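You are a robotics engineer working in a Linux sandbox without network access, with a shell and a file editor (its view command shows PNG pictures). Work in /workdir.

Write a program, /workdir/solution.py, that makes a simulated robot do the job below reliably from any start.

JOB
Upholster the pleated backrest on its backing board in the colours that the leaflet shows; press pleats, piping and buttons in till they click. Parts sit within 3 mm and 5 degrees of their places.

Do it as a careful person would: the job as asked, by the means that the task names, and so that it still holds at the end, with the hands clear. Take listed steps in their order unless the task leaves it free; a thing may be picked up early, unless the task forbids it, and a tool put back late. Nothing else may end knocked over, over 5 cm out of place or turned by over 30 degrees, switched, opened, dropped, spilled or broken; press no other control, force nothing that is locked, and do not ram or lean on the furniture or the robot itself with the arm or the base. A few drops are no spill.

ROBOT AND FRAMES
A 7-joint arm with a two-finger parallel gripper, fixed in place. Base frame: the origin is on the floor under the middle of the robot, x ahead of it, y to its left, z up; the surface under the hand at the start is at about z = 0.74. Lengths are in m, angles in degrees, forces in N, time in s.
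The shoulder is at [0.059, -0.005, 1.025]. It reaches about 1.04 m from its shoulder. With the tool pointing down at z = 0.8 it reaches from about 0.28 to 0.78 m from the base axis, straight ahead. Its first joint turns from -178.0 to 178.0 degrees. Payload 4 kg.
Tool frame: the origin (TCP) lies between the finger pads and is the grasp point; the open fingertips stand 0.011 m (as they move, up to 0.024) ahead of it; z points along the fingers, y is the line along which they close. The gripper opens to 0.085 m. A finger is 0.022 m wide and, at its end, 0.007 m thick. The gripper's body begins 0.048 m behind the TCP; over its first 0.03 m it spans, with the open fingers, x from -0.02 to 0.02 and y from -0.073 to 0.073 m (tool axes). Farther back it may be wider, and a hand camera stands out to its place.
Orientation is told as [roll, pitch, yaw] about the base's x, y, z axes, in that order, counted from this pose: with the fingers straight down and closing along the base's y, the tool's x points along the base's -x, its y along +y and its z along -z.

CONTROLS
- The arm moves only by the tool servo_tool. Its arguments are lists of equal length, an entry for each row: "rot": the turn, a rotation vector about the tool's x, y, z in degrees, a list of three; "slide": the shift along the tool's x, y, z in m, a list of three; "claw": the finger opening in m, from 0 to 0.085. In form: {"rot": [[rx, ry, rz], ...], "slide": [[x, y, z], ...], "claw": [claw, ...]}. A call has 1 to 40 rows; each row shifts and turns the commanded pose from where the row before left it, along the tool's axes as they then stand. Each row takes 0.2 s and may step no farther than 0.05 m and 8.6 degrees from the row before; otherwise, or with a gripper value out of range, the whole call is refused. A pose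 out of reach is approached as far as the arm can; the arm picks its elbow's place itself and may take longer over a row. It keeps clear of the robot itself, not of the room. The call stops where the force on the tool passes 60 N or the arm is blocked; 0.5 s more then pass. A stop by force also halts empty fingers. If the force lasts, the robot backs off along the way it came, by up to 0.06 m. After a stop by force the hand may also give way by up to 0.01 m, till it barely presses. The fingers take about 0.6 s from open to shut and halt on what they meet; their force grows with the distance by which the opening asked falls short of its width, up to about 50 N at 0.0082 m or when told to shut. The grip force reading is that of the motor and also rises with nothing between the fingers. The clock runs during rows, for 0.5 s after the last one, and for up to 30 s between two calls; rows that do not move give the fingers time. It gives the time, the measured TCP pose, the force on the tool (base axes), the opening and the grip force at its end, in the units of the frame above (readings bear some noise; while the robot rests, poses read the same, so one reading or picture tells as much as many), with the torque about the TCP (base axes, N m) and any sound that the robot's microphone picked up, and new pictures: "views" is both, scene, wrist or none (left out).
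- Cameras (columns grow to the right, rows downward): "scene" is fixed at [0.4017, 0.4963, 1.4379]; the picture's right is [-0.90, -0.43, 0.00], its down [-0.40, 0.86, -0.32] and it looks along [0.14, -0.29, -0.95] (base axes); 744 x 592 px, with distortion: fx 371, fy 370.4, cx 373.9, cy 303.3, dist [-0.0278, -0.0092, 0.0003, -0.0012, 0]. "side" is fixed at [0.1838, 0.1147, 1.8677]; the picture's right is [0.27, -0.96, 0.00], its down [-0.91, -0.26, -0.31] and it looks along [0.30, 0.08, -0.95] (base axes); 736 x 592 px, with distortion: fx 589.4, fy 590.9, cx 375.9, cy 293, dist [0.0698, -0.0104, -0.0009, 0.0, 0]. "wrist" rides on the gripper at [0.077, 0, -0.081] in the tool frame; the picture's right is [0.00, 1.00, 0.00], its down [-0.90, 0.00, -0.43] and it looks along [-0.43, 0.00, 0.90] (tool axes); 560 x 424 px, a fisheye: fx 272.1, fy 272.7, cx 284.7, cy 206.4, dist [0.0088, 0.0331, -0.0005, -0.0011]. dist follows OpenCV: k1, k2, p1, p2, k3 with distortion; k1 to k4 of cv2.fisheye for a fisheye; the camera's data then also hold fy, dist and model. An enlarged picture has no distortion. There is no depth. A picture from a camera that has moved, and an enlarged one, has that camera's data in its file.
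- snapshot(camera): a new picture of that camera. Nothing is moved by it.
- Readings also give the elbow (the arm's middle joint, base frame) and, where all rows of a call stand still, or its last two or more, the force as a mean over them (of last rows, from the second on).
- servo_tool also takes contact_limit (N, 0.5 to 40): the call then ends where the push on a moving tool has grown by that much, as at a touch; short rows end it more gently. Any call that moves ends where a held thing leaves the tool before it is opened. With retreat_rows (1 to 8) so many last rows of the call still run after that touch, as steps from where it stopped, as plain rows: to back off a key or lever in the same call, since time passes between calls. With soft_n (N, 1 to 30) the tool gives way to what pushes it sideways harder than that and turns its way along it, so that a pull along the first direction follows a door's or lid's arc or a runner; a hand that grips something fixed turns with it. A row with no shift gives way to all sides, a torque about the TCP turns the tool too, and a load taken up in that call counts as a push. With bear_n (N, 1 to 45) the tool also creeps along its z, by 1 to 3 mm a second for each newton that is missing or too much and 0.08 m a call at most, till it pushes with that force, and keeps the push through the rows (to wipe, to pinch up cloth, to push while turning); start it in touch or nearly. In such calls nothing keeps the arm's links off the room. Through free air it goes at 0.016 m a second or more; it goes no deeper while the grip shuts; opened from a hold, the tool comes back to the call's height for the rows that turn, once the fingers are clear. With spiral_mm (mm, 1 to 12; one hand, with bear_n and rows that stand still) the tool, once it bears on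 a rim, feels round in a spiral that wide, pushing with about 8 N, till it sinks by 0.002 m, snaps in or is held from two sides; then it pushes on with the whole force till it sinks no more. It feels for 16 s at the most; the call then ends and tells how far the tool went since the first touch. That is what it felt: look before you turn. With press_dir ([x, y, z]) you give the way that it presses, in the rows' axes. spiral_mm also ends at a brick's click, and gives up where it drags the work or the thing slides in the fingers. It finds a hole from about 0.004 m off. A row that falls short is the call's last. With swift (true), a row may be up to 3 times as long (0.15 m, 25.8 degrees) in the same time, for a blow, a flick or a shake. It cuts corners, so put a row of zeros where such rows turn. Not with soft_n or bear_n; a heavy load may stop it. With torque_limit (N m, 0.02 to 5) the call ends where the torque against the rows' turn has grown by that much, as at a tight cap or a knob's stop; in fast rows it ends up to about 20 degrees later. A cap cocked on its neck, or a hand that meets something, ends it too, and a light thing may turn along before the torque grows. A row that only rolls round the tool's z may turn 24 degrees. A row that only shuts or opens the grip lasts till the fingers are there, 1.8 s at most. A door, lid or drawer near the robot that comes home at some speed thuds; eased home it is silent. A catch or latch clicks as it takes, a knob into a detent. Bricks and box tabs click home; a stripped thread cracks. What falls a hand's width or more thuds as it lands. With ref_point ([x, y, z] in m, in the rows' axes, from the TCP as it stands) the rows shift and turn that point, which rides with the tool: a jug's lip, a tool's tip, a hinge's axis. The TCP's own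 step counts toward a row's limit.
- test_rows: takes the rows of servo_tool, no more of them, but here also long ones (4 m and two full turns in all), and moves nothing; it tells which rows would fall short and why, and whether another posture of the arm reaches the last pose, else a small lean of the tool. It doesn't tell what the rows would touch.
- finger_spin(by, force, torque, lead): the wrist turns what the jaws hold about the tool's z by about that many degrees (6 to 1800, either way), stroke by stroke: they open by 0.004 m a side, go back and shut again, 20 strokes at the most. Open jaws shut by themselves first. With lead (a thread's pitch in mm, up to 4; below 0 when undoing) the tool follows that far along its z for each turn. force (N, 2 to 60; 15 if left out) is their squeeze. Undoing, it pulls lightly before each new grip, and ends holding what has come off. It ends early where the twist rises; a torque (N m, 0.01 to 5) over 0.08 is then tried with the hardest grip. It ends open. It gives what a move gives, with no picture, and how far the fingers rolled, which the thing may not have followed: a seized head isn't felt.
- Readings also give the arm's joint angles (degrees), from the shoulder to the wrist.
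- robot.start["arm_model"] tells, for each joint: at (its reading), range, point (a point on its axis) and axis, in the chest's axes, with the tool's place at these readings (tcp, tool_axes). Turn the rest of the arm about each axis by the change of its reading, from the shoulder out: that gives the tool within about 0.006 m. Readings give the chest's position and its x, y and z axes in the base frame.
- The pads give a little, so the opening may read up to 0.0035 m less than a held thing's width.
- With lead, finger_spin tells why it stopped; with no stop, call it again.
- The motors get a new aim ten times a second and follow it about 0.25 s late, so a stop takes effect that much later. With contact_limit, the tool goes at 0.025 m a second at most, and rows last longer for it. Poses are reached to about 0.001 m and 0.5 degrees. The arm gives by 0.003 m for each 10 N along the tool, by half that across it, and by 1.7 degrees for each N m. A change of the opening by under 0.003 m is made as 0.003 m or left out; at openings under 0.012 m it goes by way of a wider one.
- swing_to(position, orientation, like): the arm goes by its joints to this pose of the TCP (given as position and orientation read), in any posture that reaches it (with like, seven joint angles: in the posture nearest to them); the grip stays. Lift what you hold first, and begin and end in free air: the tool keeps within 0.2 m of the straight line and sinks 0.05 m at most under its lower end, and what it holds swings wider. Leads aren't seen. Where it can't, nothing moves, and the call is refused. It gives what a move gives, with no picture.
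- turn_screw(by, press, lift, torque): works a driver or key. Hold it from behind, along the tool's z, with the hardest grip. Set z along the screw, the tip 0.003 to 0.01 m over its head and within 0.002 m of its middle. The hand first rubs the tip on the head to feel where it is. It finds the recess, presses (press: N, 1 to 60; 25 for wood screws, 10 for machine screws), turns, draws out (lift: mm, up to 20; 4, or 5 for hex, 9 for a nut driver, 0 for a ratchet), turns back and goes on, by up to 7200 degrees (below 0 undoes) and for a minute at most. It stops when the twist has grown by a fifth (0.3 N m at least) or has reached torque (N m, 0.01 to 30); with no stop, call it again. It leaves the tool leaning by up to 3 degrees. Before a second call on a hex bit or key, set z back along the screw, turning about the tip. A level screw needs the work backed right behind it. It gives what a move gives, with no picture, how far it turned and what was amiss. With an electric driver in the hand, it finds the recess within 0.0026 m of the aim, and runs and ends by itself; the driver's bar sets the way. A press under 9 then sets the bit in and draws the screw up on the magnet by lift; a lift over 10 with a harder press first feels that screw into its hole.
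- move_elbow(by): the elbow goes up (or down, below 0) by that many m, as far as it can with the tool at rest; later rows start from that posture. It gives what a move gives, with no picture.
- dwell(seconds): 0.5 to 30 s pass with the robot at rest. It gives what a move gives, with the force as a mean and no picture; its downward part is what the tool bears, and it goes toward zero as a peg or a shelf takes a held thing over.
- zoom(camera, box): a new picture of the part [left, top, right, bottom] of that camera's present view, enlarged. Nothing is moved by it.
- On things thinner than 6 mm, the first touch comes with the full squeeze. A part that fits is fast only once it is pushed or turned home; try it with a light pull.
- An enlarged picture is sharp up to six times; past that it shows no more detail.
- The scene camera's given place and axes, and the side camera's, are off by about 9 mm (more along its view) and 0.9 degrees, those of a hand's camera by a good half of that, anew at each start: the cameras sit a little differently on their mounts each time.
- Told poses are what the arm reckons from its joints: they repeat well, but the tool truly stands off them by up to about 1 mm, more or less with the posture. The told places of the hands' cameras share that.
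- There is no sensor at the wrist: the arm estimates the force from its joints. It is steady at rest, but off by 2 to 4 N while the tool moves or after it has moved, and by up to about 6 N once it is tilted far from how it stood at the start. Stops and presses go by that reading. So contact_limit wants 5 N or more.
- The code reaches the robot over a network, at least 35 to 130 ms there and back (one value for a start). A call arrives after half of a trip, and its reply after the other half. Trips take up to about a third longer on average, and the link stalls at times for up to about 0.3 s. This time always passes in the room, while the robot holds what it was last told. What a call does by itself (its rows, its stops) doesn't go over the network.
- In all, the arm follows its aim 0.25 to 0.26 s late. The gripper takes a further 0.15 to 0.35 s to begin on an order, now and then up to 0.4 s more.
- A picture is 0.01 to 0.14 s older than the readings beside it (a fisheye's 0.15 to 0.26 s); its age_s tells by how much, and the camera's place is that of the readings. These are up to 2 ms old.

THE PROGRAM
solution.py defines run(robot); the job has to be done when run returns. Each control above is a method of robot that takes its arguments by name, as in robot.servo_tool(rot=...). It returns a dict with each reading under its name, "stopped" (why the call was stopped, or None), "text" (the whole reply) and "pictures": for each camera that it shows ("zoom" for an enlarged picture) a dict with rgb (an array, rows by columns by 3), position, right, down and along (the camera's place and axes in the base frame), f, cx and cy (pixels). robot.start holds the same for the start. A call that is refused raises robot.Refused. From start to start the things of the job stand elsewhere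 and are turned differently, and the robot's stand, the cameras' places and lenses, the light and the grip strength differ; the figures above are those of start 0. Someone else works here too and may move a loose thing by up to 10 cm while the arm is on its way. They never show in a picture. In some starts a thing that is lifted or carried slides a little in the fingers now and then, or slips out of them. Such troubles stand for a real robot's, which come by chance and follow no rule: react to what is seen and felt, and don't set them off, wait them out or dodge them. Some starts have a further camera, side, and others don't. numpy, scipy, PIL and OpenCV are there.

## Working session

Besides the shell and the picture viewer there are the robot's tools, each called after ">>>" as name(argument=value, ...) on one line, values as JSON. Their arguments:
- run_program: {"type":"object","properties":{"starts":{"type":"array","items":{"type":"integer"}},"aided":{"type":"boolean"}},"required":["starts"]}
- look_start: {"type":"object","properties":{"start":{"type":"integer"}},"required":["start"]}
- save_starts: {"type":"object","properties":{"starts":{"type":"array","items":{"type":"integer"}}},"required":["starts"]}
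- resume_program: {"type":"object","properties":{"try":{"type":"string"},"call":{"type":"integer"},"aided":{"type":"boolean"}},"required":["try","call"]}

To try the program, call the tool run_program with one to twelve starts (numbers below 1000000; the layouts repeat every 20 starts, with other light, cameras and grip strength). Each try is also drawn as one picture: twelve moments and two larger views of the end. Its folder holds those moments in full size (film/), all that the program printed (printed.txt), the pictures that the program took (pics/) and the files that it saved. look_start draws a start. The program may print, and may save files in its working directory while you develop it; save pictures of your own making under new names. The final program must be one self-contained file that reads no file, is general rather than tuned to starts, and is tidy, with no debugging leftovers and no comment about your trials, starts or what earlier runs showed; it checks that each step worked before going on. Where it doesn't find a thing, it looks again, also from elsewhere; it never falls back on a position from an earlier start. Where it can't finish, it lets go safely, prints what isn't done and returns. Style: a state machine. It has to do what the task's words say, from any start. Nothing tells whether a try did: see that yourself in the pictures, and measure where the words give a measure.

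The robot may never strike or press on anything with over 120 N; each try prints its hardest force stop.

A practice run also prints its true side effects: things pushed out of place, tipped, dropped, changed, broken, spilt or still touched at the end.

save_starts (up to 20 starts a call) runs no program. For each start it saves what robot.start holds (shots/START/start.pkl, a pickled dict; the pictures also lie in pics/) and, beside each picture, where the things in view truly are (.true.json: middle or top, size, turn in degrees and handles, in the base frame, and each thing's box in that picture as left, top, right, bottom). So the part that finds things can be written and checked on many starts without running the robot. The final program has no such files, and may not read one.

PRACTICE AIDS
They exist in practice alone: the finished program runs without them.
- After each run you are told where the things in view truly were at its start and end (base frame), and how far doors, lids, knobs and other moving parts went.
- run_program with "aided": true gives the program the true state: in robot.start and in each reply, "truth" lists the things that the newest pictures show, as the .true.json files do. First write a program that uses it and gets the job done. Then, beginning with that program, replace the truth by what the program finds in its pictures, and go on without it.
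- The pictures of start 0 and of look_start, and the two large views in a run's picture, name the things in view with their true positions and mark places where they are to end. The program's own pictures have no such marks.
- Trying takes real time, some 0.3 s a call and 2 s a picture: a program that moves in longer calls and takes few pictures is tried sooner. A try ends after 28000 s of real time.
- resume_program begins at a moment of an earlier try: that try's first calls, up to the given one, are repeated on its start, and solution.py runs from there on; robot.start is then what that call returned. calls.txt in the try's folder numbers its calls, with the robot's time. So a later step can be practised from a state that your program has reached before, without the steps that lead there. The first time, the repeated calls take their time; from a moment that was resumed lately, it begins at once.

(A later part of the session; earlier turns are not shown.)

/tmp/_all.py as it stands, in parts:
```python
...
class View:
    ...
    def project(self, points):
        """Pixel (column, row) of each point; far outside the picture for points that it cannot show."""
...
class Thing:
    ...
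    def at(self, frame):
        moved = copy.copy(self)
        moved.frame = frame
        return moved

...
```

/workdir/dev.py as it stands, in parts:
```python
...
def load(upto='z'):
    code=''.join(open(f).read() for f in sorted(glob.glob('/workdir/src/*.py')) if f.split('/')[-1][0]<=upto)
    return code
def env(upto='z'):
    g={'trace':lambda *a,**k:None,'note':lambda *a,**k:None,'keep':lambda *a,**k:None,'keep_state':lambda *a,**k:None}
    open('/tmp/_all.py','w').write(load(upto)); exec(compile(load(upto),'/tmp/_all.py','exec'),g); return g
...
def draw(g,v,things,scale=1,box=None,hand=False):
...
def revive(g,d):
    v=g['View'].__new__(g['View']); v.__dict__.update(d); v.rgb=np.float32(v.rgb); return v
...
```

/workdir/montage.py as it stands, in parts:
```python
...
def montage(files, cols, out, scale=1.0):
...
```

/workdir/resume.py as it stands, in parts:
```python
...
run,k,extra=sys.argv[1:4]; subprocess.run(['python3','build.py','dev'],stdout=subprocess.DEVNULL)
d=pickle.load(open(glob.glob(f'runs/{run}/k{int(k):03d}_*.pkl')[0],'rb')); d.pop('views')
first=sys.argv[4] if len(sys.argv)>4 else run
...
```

>>> run_program(starts=[26,28,29,30,32,36])

```text
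start 26: the program ran to its end; ended at 1046 s after 517 calls; force stops 0; side effects: none; picture: runs/026_start26/film.png
truly, at the start (base frame, m): vinyl bolster middle [0.511, -0.31, 0.76], turned -87.0 degrees; vinyl bolster middle [0.516, -0.387, 0.76], turned -89.0 degrees; vinyl pleat middle [0.425, 0.159, 0.758], turned -75.0 degrees; vinyl pleat middle [0.623, 0.256, 0.758], turned -86.0 degrees; vinyl pleat middle [0.429, 0.318, 0.758], turned -92.0 degrees; vinyl pleat middle [0.616, 0.146, 0.758], turned -93.0 degrees; vinyl pleat middle [0.445, 0.246, 0.758], turned -90.0 degrees; tufting button middle [0.587, 0.39, 0.747], turned 125.0 degrees; tufting button middle [0.741, 0.183, 0.747], turned 151.0 degrees; tufting button middle [0.66, 0.391, 0.747], turned 34.0 degrees; tufting button middle [0.456, 0.404, 0.746], turned 24.0 degrees; tufting button middle [0.71, 0.381, 0.748], turned -161.0 degrees; tufting button middle [0.543, 0.373, 0.747], turned 121.0 degrees; piping strip middle [0.444, -0.456, 0.762], turned -90.0 degrees; piping strip middle [0.616, -0.456, 0.762], turned -90.0 degrees; piping strip middle [0.582, -0.523, 0.756], turned -93.0 degrees
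truly, at the end (base frame, m): vinyl bolster middle [0.447, -0.07, 0.772], turned 0.0 degrees; vinyl bolster middle [0.643, -0.07, 0.772], turned 180.0 degrees; vinyl pleat middle [0.545, -0.194, 0.77], turned -90.0 degrees; vinyl pleat middle [0.545, -0.132, 0.77], turned -90.0 degrees; vinyl pleat middle [0.545, -0.07, 0.77], turned -90.0 degrees; vinyl pleat middle [0.545, -0.008, 0.77], turned -90.0 degrees; vinyl pleat middle [0.545, 0.054, 0.77], turned -90.0 degrees; tufting button middle [0.643, -0.17, 0.774], turned -135.0 degrees; tufting button middle [0.447, -0.17, 0.774], turned -133.0 degrees; tufting button middle [0.447, -0.07, 0.774], turned -104.0 degrees; tufting button middle [0.643, 0.03, 0.774], turned 102.0 degrees; tufting button middle [0.643, -0.07, 0.774], turned -130.0 degrees; tufting button middle [0.447, 0.03, 0.774], turned -76.0 degrees; piping strip middle [0.545, 0.023, 0.769], turned -90.0 degrees; piping strip middle [0.545, -0.039, 0.769], turned -90.0 degrees; piping strip middle [0.545, -0.101, 0.769], turned -90.0 degrees
The leaflet shows: white, teal, blue, teal, white
Setback: the fingers did not close on the button
Setback: the hand cannot get at a button
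Setback: the hand cannot get at a button
The backrest is done.

start 28: the program ran to its end; ended at 1067 s after 501 calls; force stops 0; side effects: none; picture: runs/026_start28/film.png
truly, at the start (base frame, m): vinyl bolster middle [0.466, -0.442, 0.76], turned -90.0 degrees; vinyl bolster middle [0.455, -0.549, 0.76], turned -89.0 degrees; vinyl pleat middle [0.392, 0.011, 0.758], turned -108.0 degrees; vinyl pleat middle [0.601, 0.103, 0.758], turned -98.0 degrees; vinyl pleat middle [0.383, 0.17, 0.758], turned -88.0 degrees; vinyl pleat middle [0.57, 0.016, 0.758], turned -90.0 degrees; vinyl pleat middle [0.406, 0.101, 0.758], turned -86.0 degrees; tufting button middle [0.347, 0.238, 0.747], turned 145.0 degrees; tufting button middle [0.665, 0.235, 0.747], turned -138.0 degrees; tufting button middle [0.608, 0.243, 0.747], turned 51.0 degrees; tufting button middle [0.524, -0.04, 0.748], turned -172.0 degrees; tufting button middle [0.496, 0.184, 0.748], turned -75.0 degrees; tufting button middle [0.685, 0.019, 0.747], turned -55.0 degrees; piping strip middle [0.394, -0.606, 0.762], turned -90.0 degrees; piping strip middle [0.659, -0.546, 0.749], turned 0.0 degrees; piping strip middle [0.361, -0.711, 0.748], turned -90.0 degrees
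truly, at the end (base frame, m): vinyl bolster middle [0.592, -0.221, 0.772], turned 180.0 degrees; vinyl bolster middle [0.397, -0.22, 0.772], turned 0.0 degrees; vinyl pleat middle [0.495, -0.344, 0.77], turned -90.0 degrees; vinyl pleat middle [0.495, -0.282, 0.77], turned -90.0 degrees; vinyl pleat middle [0.495, -0.22, 0.77], turned -90.0 degrees; vinyl pleat middle [0.495, -0.158, 0.77], turned -90.0 degrees; vinyl pleat middle [0.495, -0.096, 0.77], turned -90.0 degrees; tufting button middle [0.593, -0.32, 0.774], turned 105.0 degrees; tufting button middle [0.593, -0.12, 0.774], turned -132.0 degrees; tufting button middle [0.397, -0.12, 0.774], turned -105.0 degrees; tufting button middle [0.593, -0.22, 0.774], turned 151.0 degrees; tufting button middle [0.397, -0.32, 0.774], turned -37.0 degrees; tufting button middle [0.397, -0.22, 0.774], turned 135.0 degrees; piping strip middle [0.495, -0.127, 0.769], turned -90.0 degrees; piping strip middle [0.495, -0.313, 0.769], turned -90.0 degrees; piping strip middle [0.495, -0.251, 0.769], turned 90.0 degrees
The leaflet shows: white, teal, blue, teal, white
Setback: the strip slipped out of the fingers
Setback: the hand cannot get at a button
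The backrest is done.

start 29: the program ran to its end; ended at 1314 s after 680 calls; force stops 0; side effects: none; picture: runs/026_start29/film.png
truly, at the start (base frame, m): vinyl bolster middle [0.479, -0.151, 0.76], turned -86.0 degrees; vinyl bolster middle [0.507, -0.23, 0.76], turned -89.0 degrees; vinyl pleat middle [0.365, 0.274, 0.758], turned 113.0 degrees; vinyl pleat middle [0.557, 0.419, 0.758], turned -86.0 degrees; vinyl pleat middle [0.377, 0.473, 0.758], turned -89.0 degrees; vinyl pleat middle [0.573, 0.344, 0.758], turned -94.0 degrees; vinyl pleat middle [0.392, 0.369, 0.758], turned -92.0 degrees; tufting button middle [0.521, 0.546, 0.747], turned 156.0 degrees; tufting button middle [0.546, 0.276, 0.747], turned 97.0 degrees; tufting button middle [0.664, 0.488, 0.748], turned 75.0 degrees; tufting button middle [0.323, 0.525, 0.748], turned -19.0 degrees; tufting button middle [0.586, 0.538, 0.747], turned 53.0 degrees; tufting button middle [0.483, 0.259, 0.747], turned 117.0 degrees; piping strip middle [0.394, -0.306, 0.762], turned -90.0 degrees; piping strip middle [0.566, -0.306, 0.762], turned -90.0 degrees; piping strip middle [0.389, -0.412, 0.746], turned 77.0 degrees
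truly, at the end (base frame, m): vinyl bolster middle [0.397, 0.08, 0.772], turned 0.0 degrees; vinyl bolster middle [0.593, 0.08, 0.772], turned 0.0 degrees; vinyl pleat middle [0.495, -0.044, 0.77], turned 90.0 degrees; vinyl pleat middle [0.495, 0.018, 0.77], turned -90.0 degrees; vinyl pleat middle [0.495, 0.08, 0.77], turned -90.0 degrees; vinyl pleat middle [0.495, 0.142, 0.77], turned -90.0 degrees; vinyl pleat middle [0.495, 0.204, 0.77], turned -90.0 degrees; tufting button middle [0.397, 0.08, 0.774], turned -97.0 degrees; tufting button middle [0.593, 0.08, 0.774], turned -122.0 degrees; tufting button middle [0.397, 0.18, 0.774], turned 97.0 degrees; tufting button middle [0.593, 0.18, 0.774], turned 15.0 degrees; tufting button middle [0.586, 0.538, 0.747], turned 53.0 degrees; tufting button middle [0.593, -0.02, 0.774], turned 75.0 degrees; piping strip middle [0.495, 0.111, 0.769], turned -90.0 degrees; piping strip middle [0.495, 0.173, 0.769], turned -90.0 degrees; piping strip middle [0.495, 0.049, 0.769], turned 90.0 degrees
The leaflet shows: white, teal, blue, teal, white
Setback: the pleat slipped out of the fingers
Setback: the arm found no way to a pose
Setback: a button's shank did not find its hole
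Setback: the hand cannot get at a button
Setback: the hand cannot get at a button
Setback: the hand cannot get at a button
Setback: the hand cannot get at a button
Setback: the hand cannot get at a button
Setback: the hand cannot get at a button
Setback: the hand cannot get at a button
Setback: the hand cannot get at a button
Not done: blue button

start 30: the program ran to its end; ended at 976 s after 472 calls; force stops 0; side effects: none; picture: runs/026_start30/film.png
truly, at the start (base frame, m): vinyl bolster middle [0.514, -0.392, 0.76], turned 80.0 degrees; vinyl bolster middle [0.55, -0.492, 0.76], turned -88.0 degrees; vinyl pleat middle [0.458, 0.076, 0.758], turned -97.0 degrees; vinyl pleat middle [0.633, 0.167, 0.758], turned -90.0 degrees; vinyl pleat middle [0.416, 0.216, 0.758], turned -89.0 degrees; vinyl pleat middle [0.629, 0.087, 0.758], turned -91.0 degrees; vinyl pleat middle [0.445, 0.146, 0.758], turned -90.0 degrees; tufting button middle [0.417, 0.286, 0.748], turned -106.0 degrees; tufting button middle [0.488, 0.298, 0.747], turned 107.0 degrees; tufting button middle [0.665, 0.262, 0.772], turned -90.0 degrees; tufting button middle [0.318, -0.069, 0.742], turned -173.0 degrees; tufting button middle [0.416, 0.001, 0.754], turned 132.0 degrees; tufting button middle [0.646, 0.302, 0.747], turned 168.0 degrees; piping strip middle [0.491, -0.674, 0.746], turned 89.0 degrees; piping strip middle [0.616, -0.556, 0.762], turned -90.0 degrees; piping strip middle [0.357, -0.654, 0.746], turned -153.0 degrees
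truly, at the end (base frame, m): vinyl bolster middle [0.447, -0.17, 0.772], turned -180.0 degrees; vinyl bolster middle [0.643, -0.17, 0.772], turned -180.0 degrees; vinyl pleat middle [0.545, -0.294, 0.77], turned -90.0 degrees; vinyl pleat middle [0.545, -0.232, 0.77], turned -90.0 degrees; vinyl pleat middle [0.545, -0.17, 0.77], turned -90.0 degrees; vinyl pleat middle [0.545, -0.108, 0.77], turned -90.0 degrees; vinyl pleat middle [0.545, -0.046, 0.77], turned -90.0 degrees; tufting button middle [0.447, -0.07, 0.774], turned 168.0 degrees; tufting button middle [0.643, -0.17, 0.774], turned -134.0 degrees; tufting button middle [0.643, -0.07, 0.774], turned -89.0 degrees; tufting button middle [0.447, -0.17, 0.774], turned -133.0 degrees; tufting button middle [0.643, -0.27, 0.774], turned -76.0 degrees; tufting button middle [0.447, -0.27, 0.774], turned -155.0 degrees; piping strip middle [0.545, -0.201, 0.769], turned 90.0 degrees; piping strip middle [0.545, -0.139, 0.769], turned -90.0 degrees; piping strip middle [0.545, -0.077, 0.769], turned 90.0 degrees
The leaflet shows: white, teal, blue, teal, white
The backrest is done.

start 32: the program ran to its end; ended at 909 s after 466 calls; force stops 0; side effects: none; picture: runs/026_start32/film.png
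truly, at the start (base frame, m): vinyl bolster middle [0.499, -0.2, 0.76], turned -89.0 degrees; vinyl bolster middle [0.491, -0.29, 0.76], turned 88.0 degrees; vinyl pleat middle [0.393, 0.21, 0.758], turned -179.0 degrees; vinyl pleat middle [0.649, 0.337, 0.758], turned -84.0 degrees; vinyl pleat middle [0.471, 0.44, 0.758], turned -105.0 degrees; vinyl pleat middle [0.62, 0.266, 0.758], turned -90.0 degrees; vinyl pleat middle [0.478, 0.34, 0.758], turned -82.0 degrees; tufting button middle [0.787, 0.482, 0.747], turned 58.0 degrees; tufting button middle [0.658, 0.213, 0.747], turned 22.0 degrees; tufting button middle [0.634, 0.391, 0.747], turned 132.0 degrees; tufting button middle [0.575, 0.422, 0.772], turned -90.0 degrees; tufting button middle [0.363, 0.495, 0.748], turned 109.0 degrees; tufting button middle [0.535, 0.192, 0.754], turned 37.0 degrees; piping strip middle [0.444, -0.356, 0.762], turned -90.0 degrees; piping strip middle [0.704, -0.322, 0.746], turned -152.0 degrees; piping strip middle [0.667, -0.478, 0.746], turned 125.0 degrees
truly, at the end (base frame, m): vinyl bolster middle [0.643, 0.03, 0.772], turned 180.0 degrees; vinyl bolster middle [0.448, 0.03, 0.772], turned 0.0 degrees; vinyl pleat middle [0.545, -0.094, 0.77], turned 90.0 degrees; vinyl pleat middle [0.545, 0.092, 0.77], turned -90.0 degrees; vinyl pleat middle [0.545, 0.03, 0.77], turned -90.0 degrees; vinyl pleat middle [0.545, -0.032, 0.77], turned -90.0 degrees; vinyl pleat middle [0.545, 0.154, 0.77], turned -90.0 degrees; tufting button middle [0.643, 0.03, 0.774], turned -87.0 degrees; tufting button middle [0.447, 0.03, 0.774], turned -86.0 degrees; tufting button middle [0.447, -0.07, 0.774], turned -107.0 degrees; tufting button middle [0.643, 0.13, 0.774],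 turned -87.0 degrees; tufting button middle [0.447, 0.13, 0.774], turned 121.0 degrees; tufting button middle [0.643, -0.07, 0.774], turned -75.0 degrees; piping strip middle [0.545, 0.123, 0.769], turned -90.0 degrees; piping strip middle [0.545, -0.063, 0.769], turned -90.0 degrees; piping strip middle [0.545, -0.001, 0.769], turned 90.0 degrees
The leaflet shows: white, teal, blue, teal, white
Setback: the fingers did not close on the button
The backrest is done.

start 36: the program ran to its end; ended at 1483 s after 673 calls; force stops 0; side effects: none; picture: runs/026_start36/film.png
truly, at the start (base frame, m): vinyl bolster middle [0.644, 0.085, 0.76], turned -45.0 degrees; vinyl bolster middle [0.748, 0.06, 0.76], turned -45.0 degrees; vinyl pleat middle [0.263, 0.372, 0.758], turned -48.0 degrees; vinyl pleat middle [0.355, 0.558, 0.758], turned -42.0 degrees; vinyl pleat middle [0.136, 0.497, 0.758], turned 178.0 degrees; vinyl pleat middle [0.387, 0.493, 0.758], turned -45.0 degrees; vinyl pleat middle [0.187, 0.39, 0.758], turned -44.0 degrees; tufting button middle [0.246, 0.685, 0.747], turned 169.0 degrees; tufting button middle [0.32, 0.681, 0.747], turned 172.0 degrees; tufting button middle [0.18, 0.621, 0.747], turned 151.0 degrees; tufting button middle [0.424, 0.43, 0.753], turned -179.0 degrees; tufting button middle [0.231, 0.543, 0.748], turned 145.0 degrees; tufting button middle [0.313, 0.627, 0.772], turned -45.0 degrees; piping strip middle [0.82, -0.168, 0.746], turned 140.0 degrees; piping strip middle [0.829, 0.043, 0.762], turned -45.0 degrees; piping strip middle [0.738, -0.11, 0.762], turned -45.0 degrees
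truly, at the end (base frame, m): vinyl bolster middle [0.575, 0.335, 0.772], turned 45.0 degrees; vinyl bolster middle [0.436, 0.196, 0.772], turned -135.0 degrees; vinyl pleat middle [0.418, 0.353, 0.77], turned -45.0 degrees; vinyl pleat middle [0.462, 0.309, 0.77], turned -45.0 degrees; vinyl pleat middle [0.506, 0.265, 0.77], turned 135.0 degrees; vinyl pleat middle [0.549, 0.221, 0.77], turned -45.0 degrees; vinyl pleat middle [0.593, 0.178, 0.77], turned -45.0 degrees; tufting button middle [0.366, 0.267, 0.774], turned 112.0 degrees; tufting button middle [0.322, 0.688, 0.747], turned -179.0 degrees; tufting button middle [0.646, 0.264, 0.774], turned -90.0 degrees; tufting button middle [0.504, 0.405, 0.774], turned -37.0 degrees; tufting button middle [0.575, 0.335, 0.774], turned -147.0 degrees; tufting button middle [0.311, 0.714, 0.747], turned -117.0 degrees; piping strip middle [0.527, 0.243, 0.769], turned 135.0 degrees; piping strip middle [0.484, 0.287, 0.769], turned -45.0 degrees; piping strip middle [0.44, 0.331, 0.769], turned -45.0 degrees
The leaflet shows: white, teal, blue, teal, white
Setback: a bolster's hole is not where it should be
Setback: a button's shank did not find its hole
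Setback: a button's shank did not find its hole
Setback: no headway is being made
Not done: blue button, blue button
```

```bash
cd /workdir && cat > st.sh <<'E'
#!/bin/bash
# steps & troubles, compact: run [tail]
grep -E "^(STEP|TROUBLE|SWING|inward|keep .* (stock|look))" /workdir/runs/$1/log.txt | sed -e "s/'final': //;s/'width': /w/;s/'give': /g/;s/'skew': /sk/;s/'cost': /c/;s/'opening': /o/;s/^STEP //" | awk '/^keep/{k=$2" "$3" "$4; if($3=="stock")print k; next} {key=$1$2$3; if(k~/look/){print $0" @"k; k=""} else if($1!~/^[0-9]/) print}' | tail -${2:-30} | cut -c1-150
E
chmod +x st.sh; ./st.sh 026_start36 42; echo; ./st.sh 026_start29 32
```

```text
6 place button [0.312, 0.627, 0.795] {w0.022, g0.002, True, sk0, c0.0, o0.036} [0.0, 0.0, -1.0] @50 look 553.7
TROUBLE a bolster's hole is not where it should be
53 stock 598.2
6 place button [0.314, 0.628, 0.795] {w0.022, g0.002, True, sk0, c0.0, o0.036} [0.0, 0.0, -1.0] @54 look 614.7
TROUBLE a button's shank did not find its hole
61 stock 685.2
6 place button [0.313, 0.627, 0.795] {w0.022, g0.002, True, sk0, c0.0, o0.036} [0.0, 0.0, -1.0] @62 look 703.4
TROUBLE a button's shank did not find its hole
69 stock 774.6
6 place button [0.362, 0.468, 0.752] {w0.022, g0.007, True, sk0, c0.0, o0.036} [0.61, -0.24, -0.755] @70 look 796.6
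5 place button [0.237, 0.516, 0.751] {w0.022, g0.007, True, sk0, c1.0, o0.027} [-0.418, 0.506, -0.755] @74 look 838.7
inward 2 [0.01, -0.01, 0.0]
4 park button [0.2, 0.632, 0.752] {w0.006, g0.0025, False, sk0, c1.6444, o0.014} [0.1, -0.18, -0.979] @78 look 884.1
inward 20 [0.025, -0.1, 0.0]
4 place button [0.337, 0.435, 0.751] {w0.022, g0.007, True, sk0, c0.1344, o0.036} [-0.431, -0.253, -0.866] @80 look 917.0
3 park button [0.26, 0.702, 0.751] {w0.006, g0.0025, False, sk0, c2.0397, o0.014} [0.268, -0.012, -0.963] @84 look 972.1
inward 31 [-0.04, -0.15, 0.0]
3 place button [0.338, 0.431, 0.751] {w0.022, g0.007, True, sk0, c0.1344, o0.036} [-0.475, -0.156, -0.866] @86 look 1009.8
2 park button [0.333, 0.669, 0.751] {w0.012, g0.0015, False, sk15, c3.6056, o0.023} [0.115, 0.127, -0.985] @90 look 1054.3
2 park button [0.333, 0.669, 0.751] {w0.012, g0.0015, False, sk15, c3.6056, o0.023} [0.115, 0.127, -0.985] @91 look 1072.5
2 park button [0.333, 0.669, 0.751] {w0.012, g0.0015, False, sk15, c3.6056, o0.023} [0.115, 0.127, -0.985] @92 look 1091.0
2 park button [0.333, 0.669, 0.751] {w0.012, g0.0015, False, sk15, c3.6056, o0.026} [0.115, 0.127, -0.985] @93 look 1109.5
2 park button [0.333, 0.669, 0.751] {w0.012, g0.0015, False, sk15, c3.6056, o0.023} [0.115, 0.127, -0.985] @94 look 1127.8
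2 park button [0.333, 0.669, 0.752] {w0.012, g0.0015, False, sk15, c3.6056, o0.023} [0.115, 0.127, -0.985] @95 look 1146.0
2 park button [0.333, 0.669, 0.751] {w0.012, g0.0015, False, sk15, c3.6056, o0.023} [0.115, 0.127, -0.985] @96 look 1164.7
2 park button [0.333, 0.669, 0.751] {w0.012, g0.0015, False, sk15, c3.6056, o0.023} [0.115, 0.127, -0.985] @97 look 1183.0
2 park button [0.333, 0.669, 0.751] {w0.012, g0.0015, False, sk15, c3.6056, o0.023} [0.115, 0.127, -0.985] @98 look 1201.4
2 park button [0.333, 0.669, 0.751] {w0.012, g0.0015, False, sk15, c3.6056, o0.023} [0.115, 0.127, -0.985] @99 look 1219.7
2 park button [0.333, 0.669, 0.751] {w0.012, g0.0015, False, sk15, c3.6056, o0.023} [0.115, 0.127, -0.985] @100 look 1238.6
2 park button [0.333, 0.669, 0.751] {w0.012, g0.0015, False, sk15, c3.6056, o0.023} [0.115, 0.127, -0.985] @101 look 1257.5
2 park button [0.333, 0.669, 0.752] {w0.012, g0.0015, False, sk15, c3.6056, o0.023} [0.115, 0.127, -0.985] @102 look 1275.8
2 park button [0.333, 0.669, 0.751] {w0.012, g0.0015, False, sk15, c3.6056, o0.023} [0.115, 0.127, -0.985] @103 look 1293.5
2 park button [0.333, 0.669, 0.752] {w0.012, g0.0015, False, sk15, c3.6056, o0.023} [0.115, 0.127, -0.985] @104 look 1311.0
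2 park button [0.333, 0.669, 0.751] {w0.012, g0.0015, False, sk15, c3.6056, o0.023} [0.115, 0.127, -0.985] @105 look 1329.8
2 park button [0.333, 0.669, 0.751] {w0.012, g0.0015, False, sk15, c3.6056, o0.023} [0.115, 0.127, -0.985] @106 look 1348.7
2 park button [0.333, 0.669, 0.752] {w0.012, g0.0015, False, sk15, c3.6056, o0.023} [0.115, 0.127, -0.985] @107 look 1367.0
2 park button [0.333, 0.669, 0.751] {w0.012, g0.0015, False, sk15, c3.6056, o0.023} [0.115, 0.127, -0.985] @108 look 1385.3
2 park button [0.333, 0.669, 0.751] {w0.012, g0.0015, False, sk15, c3.6056, o0.023} [0.115, 0.127, -0.985] @109 look 1403.1
2 park button [0.333, 0.669, 0.751] {w0.012, g0.0015, False, sk15, c3.6056, o0.023} [0.115, 0.127, -0.985] @110 look 1421.6
2 park button [0.333, 0.669, 0.751] {w0.012, g0.0015, False, sk15, c3.6056, o0.023} [0.115, 0.127, -0.985] @111 look 1439.1
2 park button [0.333, 0.669, 0.751] {w0.012, g0.0015, False, sk15, c3.6056, o0.026} [0.115, 0.127, -0.985] @112 look 1457.0
TROUBLE no headway is being made @113 look 1475.1

6 place button [0.31, 0.548, 0.751] {w0.022, g0.007, True, sk0, c0.0, o0.036} [0.538, -0.375, -0.755] @51 look 626.4
inward 15 [0.065, -0.075, 0.0]
5 place button [0.524, 0.276, 0.751] {w0.022, g0.007, True, sk0, c0.8884, o0.036} [0.498, -0.177, -0.849] @55 look 670.3
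SWING True 0.1456
TROUBLE the arm found no way to a pose
59 stock 751.8
4 park button [0.505, 0.257, 0.751] {w0.022, g0.007, False, sk0, c1.9464, o0.027} [-0.019, -0.205, -0.979] @60 look 772.4
4 place button [0.463, 0.316, 0.751] {w0.022, g0.007, True, sk0, c0.1344, o0.036} [-0.498, 0.043, -0.866] @62 look 805.6
TROUBLE a button's shank did not find its hole
69 stock 893.5
4 place button [0.462, 0.316, 0.751] {w0.022, g0.007, True, sk0, c0.8886, o0.036} [-0.654, 0.055, -0.755] @70 look 913.6
3 park button [0.676, 0.465, 0.752] {w0.012, g0.0015, False, sk0, c3.2444, o0.02} [0.338, 0.009, -0.941] @74 look 955.1
inward 6 [-0.005, -0.03, 0.0]
3 place button [0.424, 0.312, 0.751] {w0.022, g0.007, True, sk0, c0.896, o0.036} [0.443, -0.288, -0.849] @76 look 998.8
2 park button [0.54, 0.558, 0.751] {w0.012, g0.0015, False, sk-15, c3.9389, o0.023} [0.099, 0.034, -0.995] @80 look 1036.3
inward 24 [-0.06, -0.085, 0.0]
2 place button [0.435, 0.334, 0.751] {w0.022, g0.007, True, sk0, c0.0, o0.036} [0.363, -0.547, -0.755] @82 look 1073.7
TROUBLE the hand cannot get at a button
86 stock 1127.2
TROUBLE the hand cannot get at a button
87 stock 1157.1
TROUBLE the hand cannot get at a button
88 stock 1186.0
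TROUBLE the hand cannot get at a button
89 stock 1217.2
TROUBLE the hand cannot get at a button
90 stock 1246.9
TROUBLE the hand cannot get at a button
91 stock 1276.8
TROUBLE the hand cannot get at a button
92 stock 1305.5
TROUBLE the hand cannot get at a button
```

```bash
cd /workdir && cat > t25.py <<'E'
# montage of kept views: run:k:j ...
import dev,pickle,glob,sys
globals().update(dev.env('j')); from montage import montage
ims=[]
for a in sys.argv[2:]:
    run,k,j=a.split(':'); d=pickle.load(open(glob.glob(f'runs/{run}/k{int(k):03d}_*.pkl')[0],'rb')); v=dev.revive(globals(),d['views'][int(j)])
    t=Thing(*d['part'][:3])
    if d['held'] is not None: t=t.at(d['tool']@d['held'])
    im=dev.draw(globals(),v,[t])
    if v.fisheye:
        c=np.clip(v.project(t.centre).astype(int),110,np.array(im.shape[1::-1])-110); im=cv2.resize(im[c[1]-110:c[1]+110,c[0]-110:c[0]+110],(560,560),interpolation=cv2.INTER_CUBIC)
    cv2.putText(im,a[-9:],(5,25),0,.8,(0,0,255),2); ims.append(im)
montage(ims,int(sys.argv[1]),'v/w.png',.6)
E
R=026_start36; python3 t25.py 4 $R:50:1 $R:51:0 $R:52:0 $R:56:0 $R:57:0 $R:58:0 $R:91:0 $R:91:1; sed -n '/keep 54 look/,/TROUBLE/p' runs/$R/log.txt | grep -vE '^(   e|options|==)' | sed 's/mean force.*//' | cut -c1-190; grep -A3 "keep 91 look" runs/$R/log.txt | cut -c1-200
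```

```text
keep 54 look 614.7
refit button [0.434, -0.071, -0.014] up [-0.0, -0.0, 1.0] z 0.795 [[27.7, 0.8276], [23.85, 0.6957]]
STEP 6 place button [0.314, 0.628, 0.795] {'width': 0.022, 'give': 0.002, 'final': True, 'skew': 0, 'cost': 0.0, 'opening': 0.036} [0.0, 0.0, -1.0]
   > t618.9 [0.3136, 0.6274, 0.835] [0.0, 0.0, -0.1] F[0.3, 0.5, 0.4] gap 0.0367 q[66, 62, -8, 42, 7, 76, 109] 
   > t620.3 [0.3133, 0.6277, 0.8153] [0.0, -0.1, -0.1] F[-0.6, -0.8, 2.1] gap 0.0367 q[66, 64, -8, 43, 7, 74, 109] 
   > t621.6 [0.3133, 0.6278, 0.8154] [0.0, -0.1, -0.1] F[-0.6, -0.4, 2.2] gap 0.0213 q[66, 64, -8, 43, 7, 74, 109] 
   > t624.9 [0.3137, 0.6277, 0.8711] [0.0, -0.1, -0.1] F[-0.8, -1.6, -0.5] gap 0.0213 q[66, 61, -6, 38, 6, 81, 110] 
keep 55 hand 624.9
in hand button [[[0.167, 0.194, 0.14], [-0.0, 0.8, 0.0], [33.1, 1.0]], [[-0.9, 0.4, 1.4], [0.1, 1.4, -0.0], [33.4, 1.0]]]
   > t628.1 [0.5032, 0.4046, 0.8763] [-0.1, -0.9, 4.8] F[1.0, -0.1, -0.2] gap 0.0213 q[38, 48, -9, 66, 8, 66, 137] 
keep 56 hand 628.1
in hand button [[[-0.155, 0.092, 0.02], [-0.3, 0.4, -0.0], [14.8, 0.6]], [[1.5, -0.1, -2.1], [-0.9, 8.4, -0.2], [21.9, 0.8]]]
hole off [-0.565, 0.836, 0.007] [0.493, 0.88, -0.0]
   > t630.5 [0.5025, 0.4061, 0.8741] [-1.0, -9.3, 5.3] F[1.4, 0.0, 1.5] gap 0.0213 q[43, 44, -6, 75, 13, 56, 132] 
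   > t631.9 [0.5026, 0.4059, 0.8645] [-1.0, -9.3, 5.3] F[-2.0, -0.3, 2.6] gap 0.0213 q[43, 44, -6, 76, 13, 54, 131] stopped in row 4: touch'
   > t633.0 [0.5027, 0.4059, 0.8645] [-1.0, -9.3, 5.3] F[-0.2, 0.6, 0.5] gap 0.0213 q[43, 44, -6, 76, 13, 54, 131] stopped in row 3: touch'
keep 57 hand 633.0
in hand button [[[0.021, -0.01, -0.016], [1.4, 0.2, -0.0], [12.6, 0.6]], [[1.0, -0.1, -1.1], [0.2, 3.6, 0.1], [21.4, 0.7]]]
tip [-4.0, -1.2, 3.1] [-2.0, -0.9, 0.0]
   > t635.4 [0.4999, 0.4061, 0.8764] [-0.9, -12.5, 5.2] F[-0.6, 1.9, 2.4] gap 0.0213 q[45, 42, -4, 79, 16, 52, 128] 
   > t637.2 [0.5002, 0.4064, 0.8639] [-0.9, -12.5, 5.2] F[-0.7, 0.1, 1.3] gap 0.0213 q[45, 43, -4, 80, 16, 50, 128] stopped in row 5: touch'
   > t638.4 [0.5003, 0.4066, 0.8639] [-0.9, -12.5, 5.2] F[-0.7, 1.0, 0.3] gap 0.0213 q[45, 43, -5, 80, 16, 50, 128] stopped in row 3: touch'
keep 58 hand 638.4
in hand button [[[-0.341, -0.026, -0.534], [1.0, 0.6, -0.0], [21.5, 0.7]], [[0.9, -0.1, -2.4], [0.8, 0.5, -0.0], [22.3, 0.8]]]
tip [-0.573, -0.644, 0.08] [-0.513, -0.636, 0.0]
   > t640.8 [0.4994, 0.4057, 0.8758] [0.4, -13.6, 5.0] F[-0.2, 0.1, 1.0] gap 0.0213 q[44, 41, -5, 81, 16, 49, 128] 
   > t642.3 [0.4994, 0.4053, 0.8633] [0.3, -13.5, 5.0] F[0.1, -0.3, 2.5] gap 0.0213 q[44, 42, -5, 82, 17, 47, 127] stopped in row 5: touch'
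   > t643.5 [0.4995, 0.4055, 0.8633] [0.4, -13.6, 4.9] F[0.3, 1.0, 2.4] gap 0.0213 q[44, 42, -5, 82, 17, 47, 127] stopped in row 3: touch'
keep 59 hand 643.5
in hand button [[[0.319, -0.066, -0.463], [0.4, 0.8, -0.0], [22.9, 0.8]], [[1.4, -0.1, -2.1], [0.5, 1.0, -0.0], [22.3, 0.8]]]
tip [-1.2, -0.5, -0.2] [-1.3, -0.5, 0.0]
   > t645.9 [0.5005, 0.406, 0.8753] [0.4, -14.2, 5.0] F[-1.0, -0.5, 0.9] gap 0.0213 q[44, 41, -5, 82, 17, 48, 127] 
   > t647.4 [0.5004, 0.4061, 0.8631] [0.4, -14.2, 5.0] F[-1.2, -0.4, 1.9] gap 0.0213 q[44, 42, -5, 82, 18, 46, 126] stopped in row 5: touch'
   > t648.6 [0.5004, 0.4061, 0.8631] [0.4, -14.2, 4.9] F[0.9, 0.7, 1.9] gap 0.0213 q[44, 42, -5, 82, 18, 46, 126] stopped in row 3: touch'
keep 60 hand 648.6
in hand button [[[0.357, 0.039, -0.437], [0.3, 0.9, -0.0], [21.6, 0.7]], [[2.6, 0.0, -3.5], [0.8, 1.3, 0.0], [23.9, 0.8]]]
tip [-0.867, -0.231, 0.181] [-0.725, -0.21, 0.0]
TROUBLE a button's shank did not find its hole
keep 91 look 1072.5
refit button [0.075, 0.363, 0.166] up [0.988, -0.0, 0.156] z 0.7514 [[47.95, 0.9277], [18.2605, 0.5674]]
== choose
options [[8.0, 'park', 'button', [0.331, 0.705]], [7.8, 'park', 'button', [0.333, 0.669]]]
```

View /workdir/v/w.png

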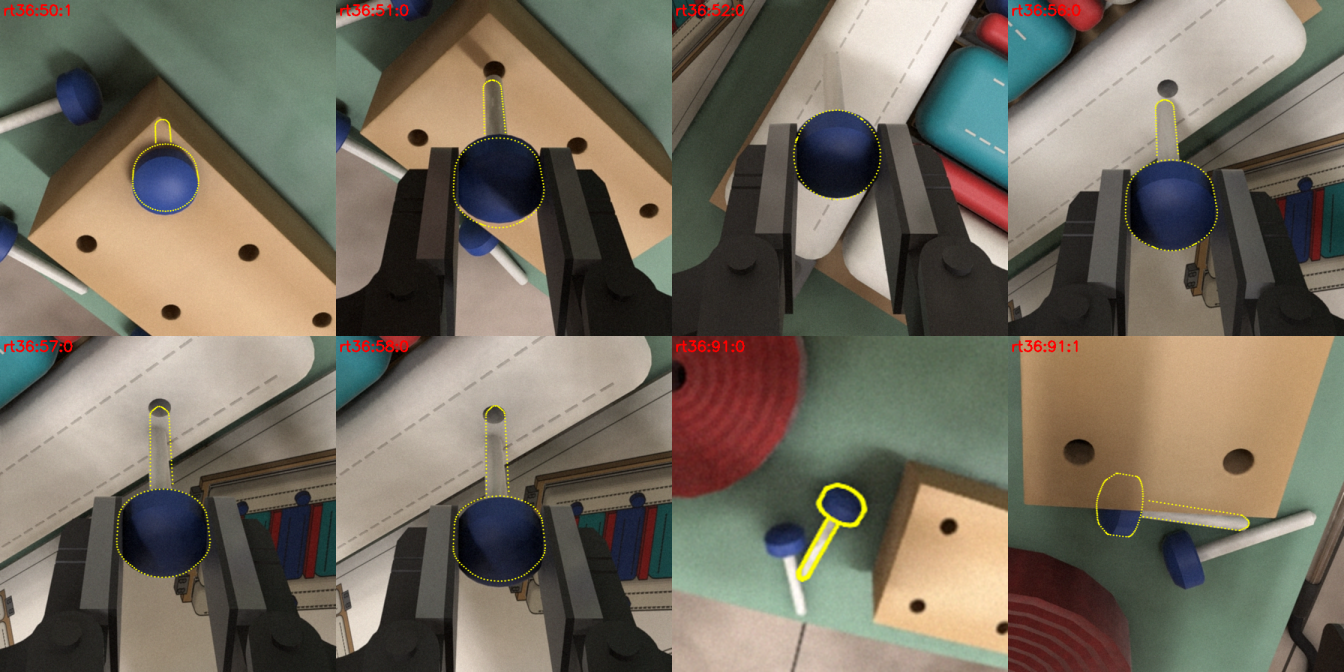

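```bash
cd /workdir; ls; wc -l src/*.py
```

```text
ba0.py
bak
build.py
cstat.py
dev.py
devtools.py
exp_button.py
kin.py
lg.sh
lib0.py
lib1.py
lib2.py
mock.py
montage.py
pics
resume.py
runs
shots
solution.py
src
st.sh
start0
sub.py
t1.py
t10.py
t11.py
t12.py
t13.py
t14.py
t15.py
t16.py
t17.py
t18.py
t19.py
t2.py
t20.py
t21.py
t22.py
t23.py
t24.py
t25.py
t3.py
t4.py
t5.py
t6.py
t7.py
t8.py
t9.py
tr.sh
v
x1.py
x2.py
x_survey.py
   110 src/a_geometry.py
   232 src/b_arm.py
   123 src/c_view.py
   103 src/d_board.py
   168 src/e_things.py
   160 src/f_find.py
   150 src/g_relief.py
   149 src/h_pilot.py
   374 src/i_plan.py
   115 src/j_look.py
   381 src/k_job.py
  2065 total
```

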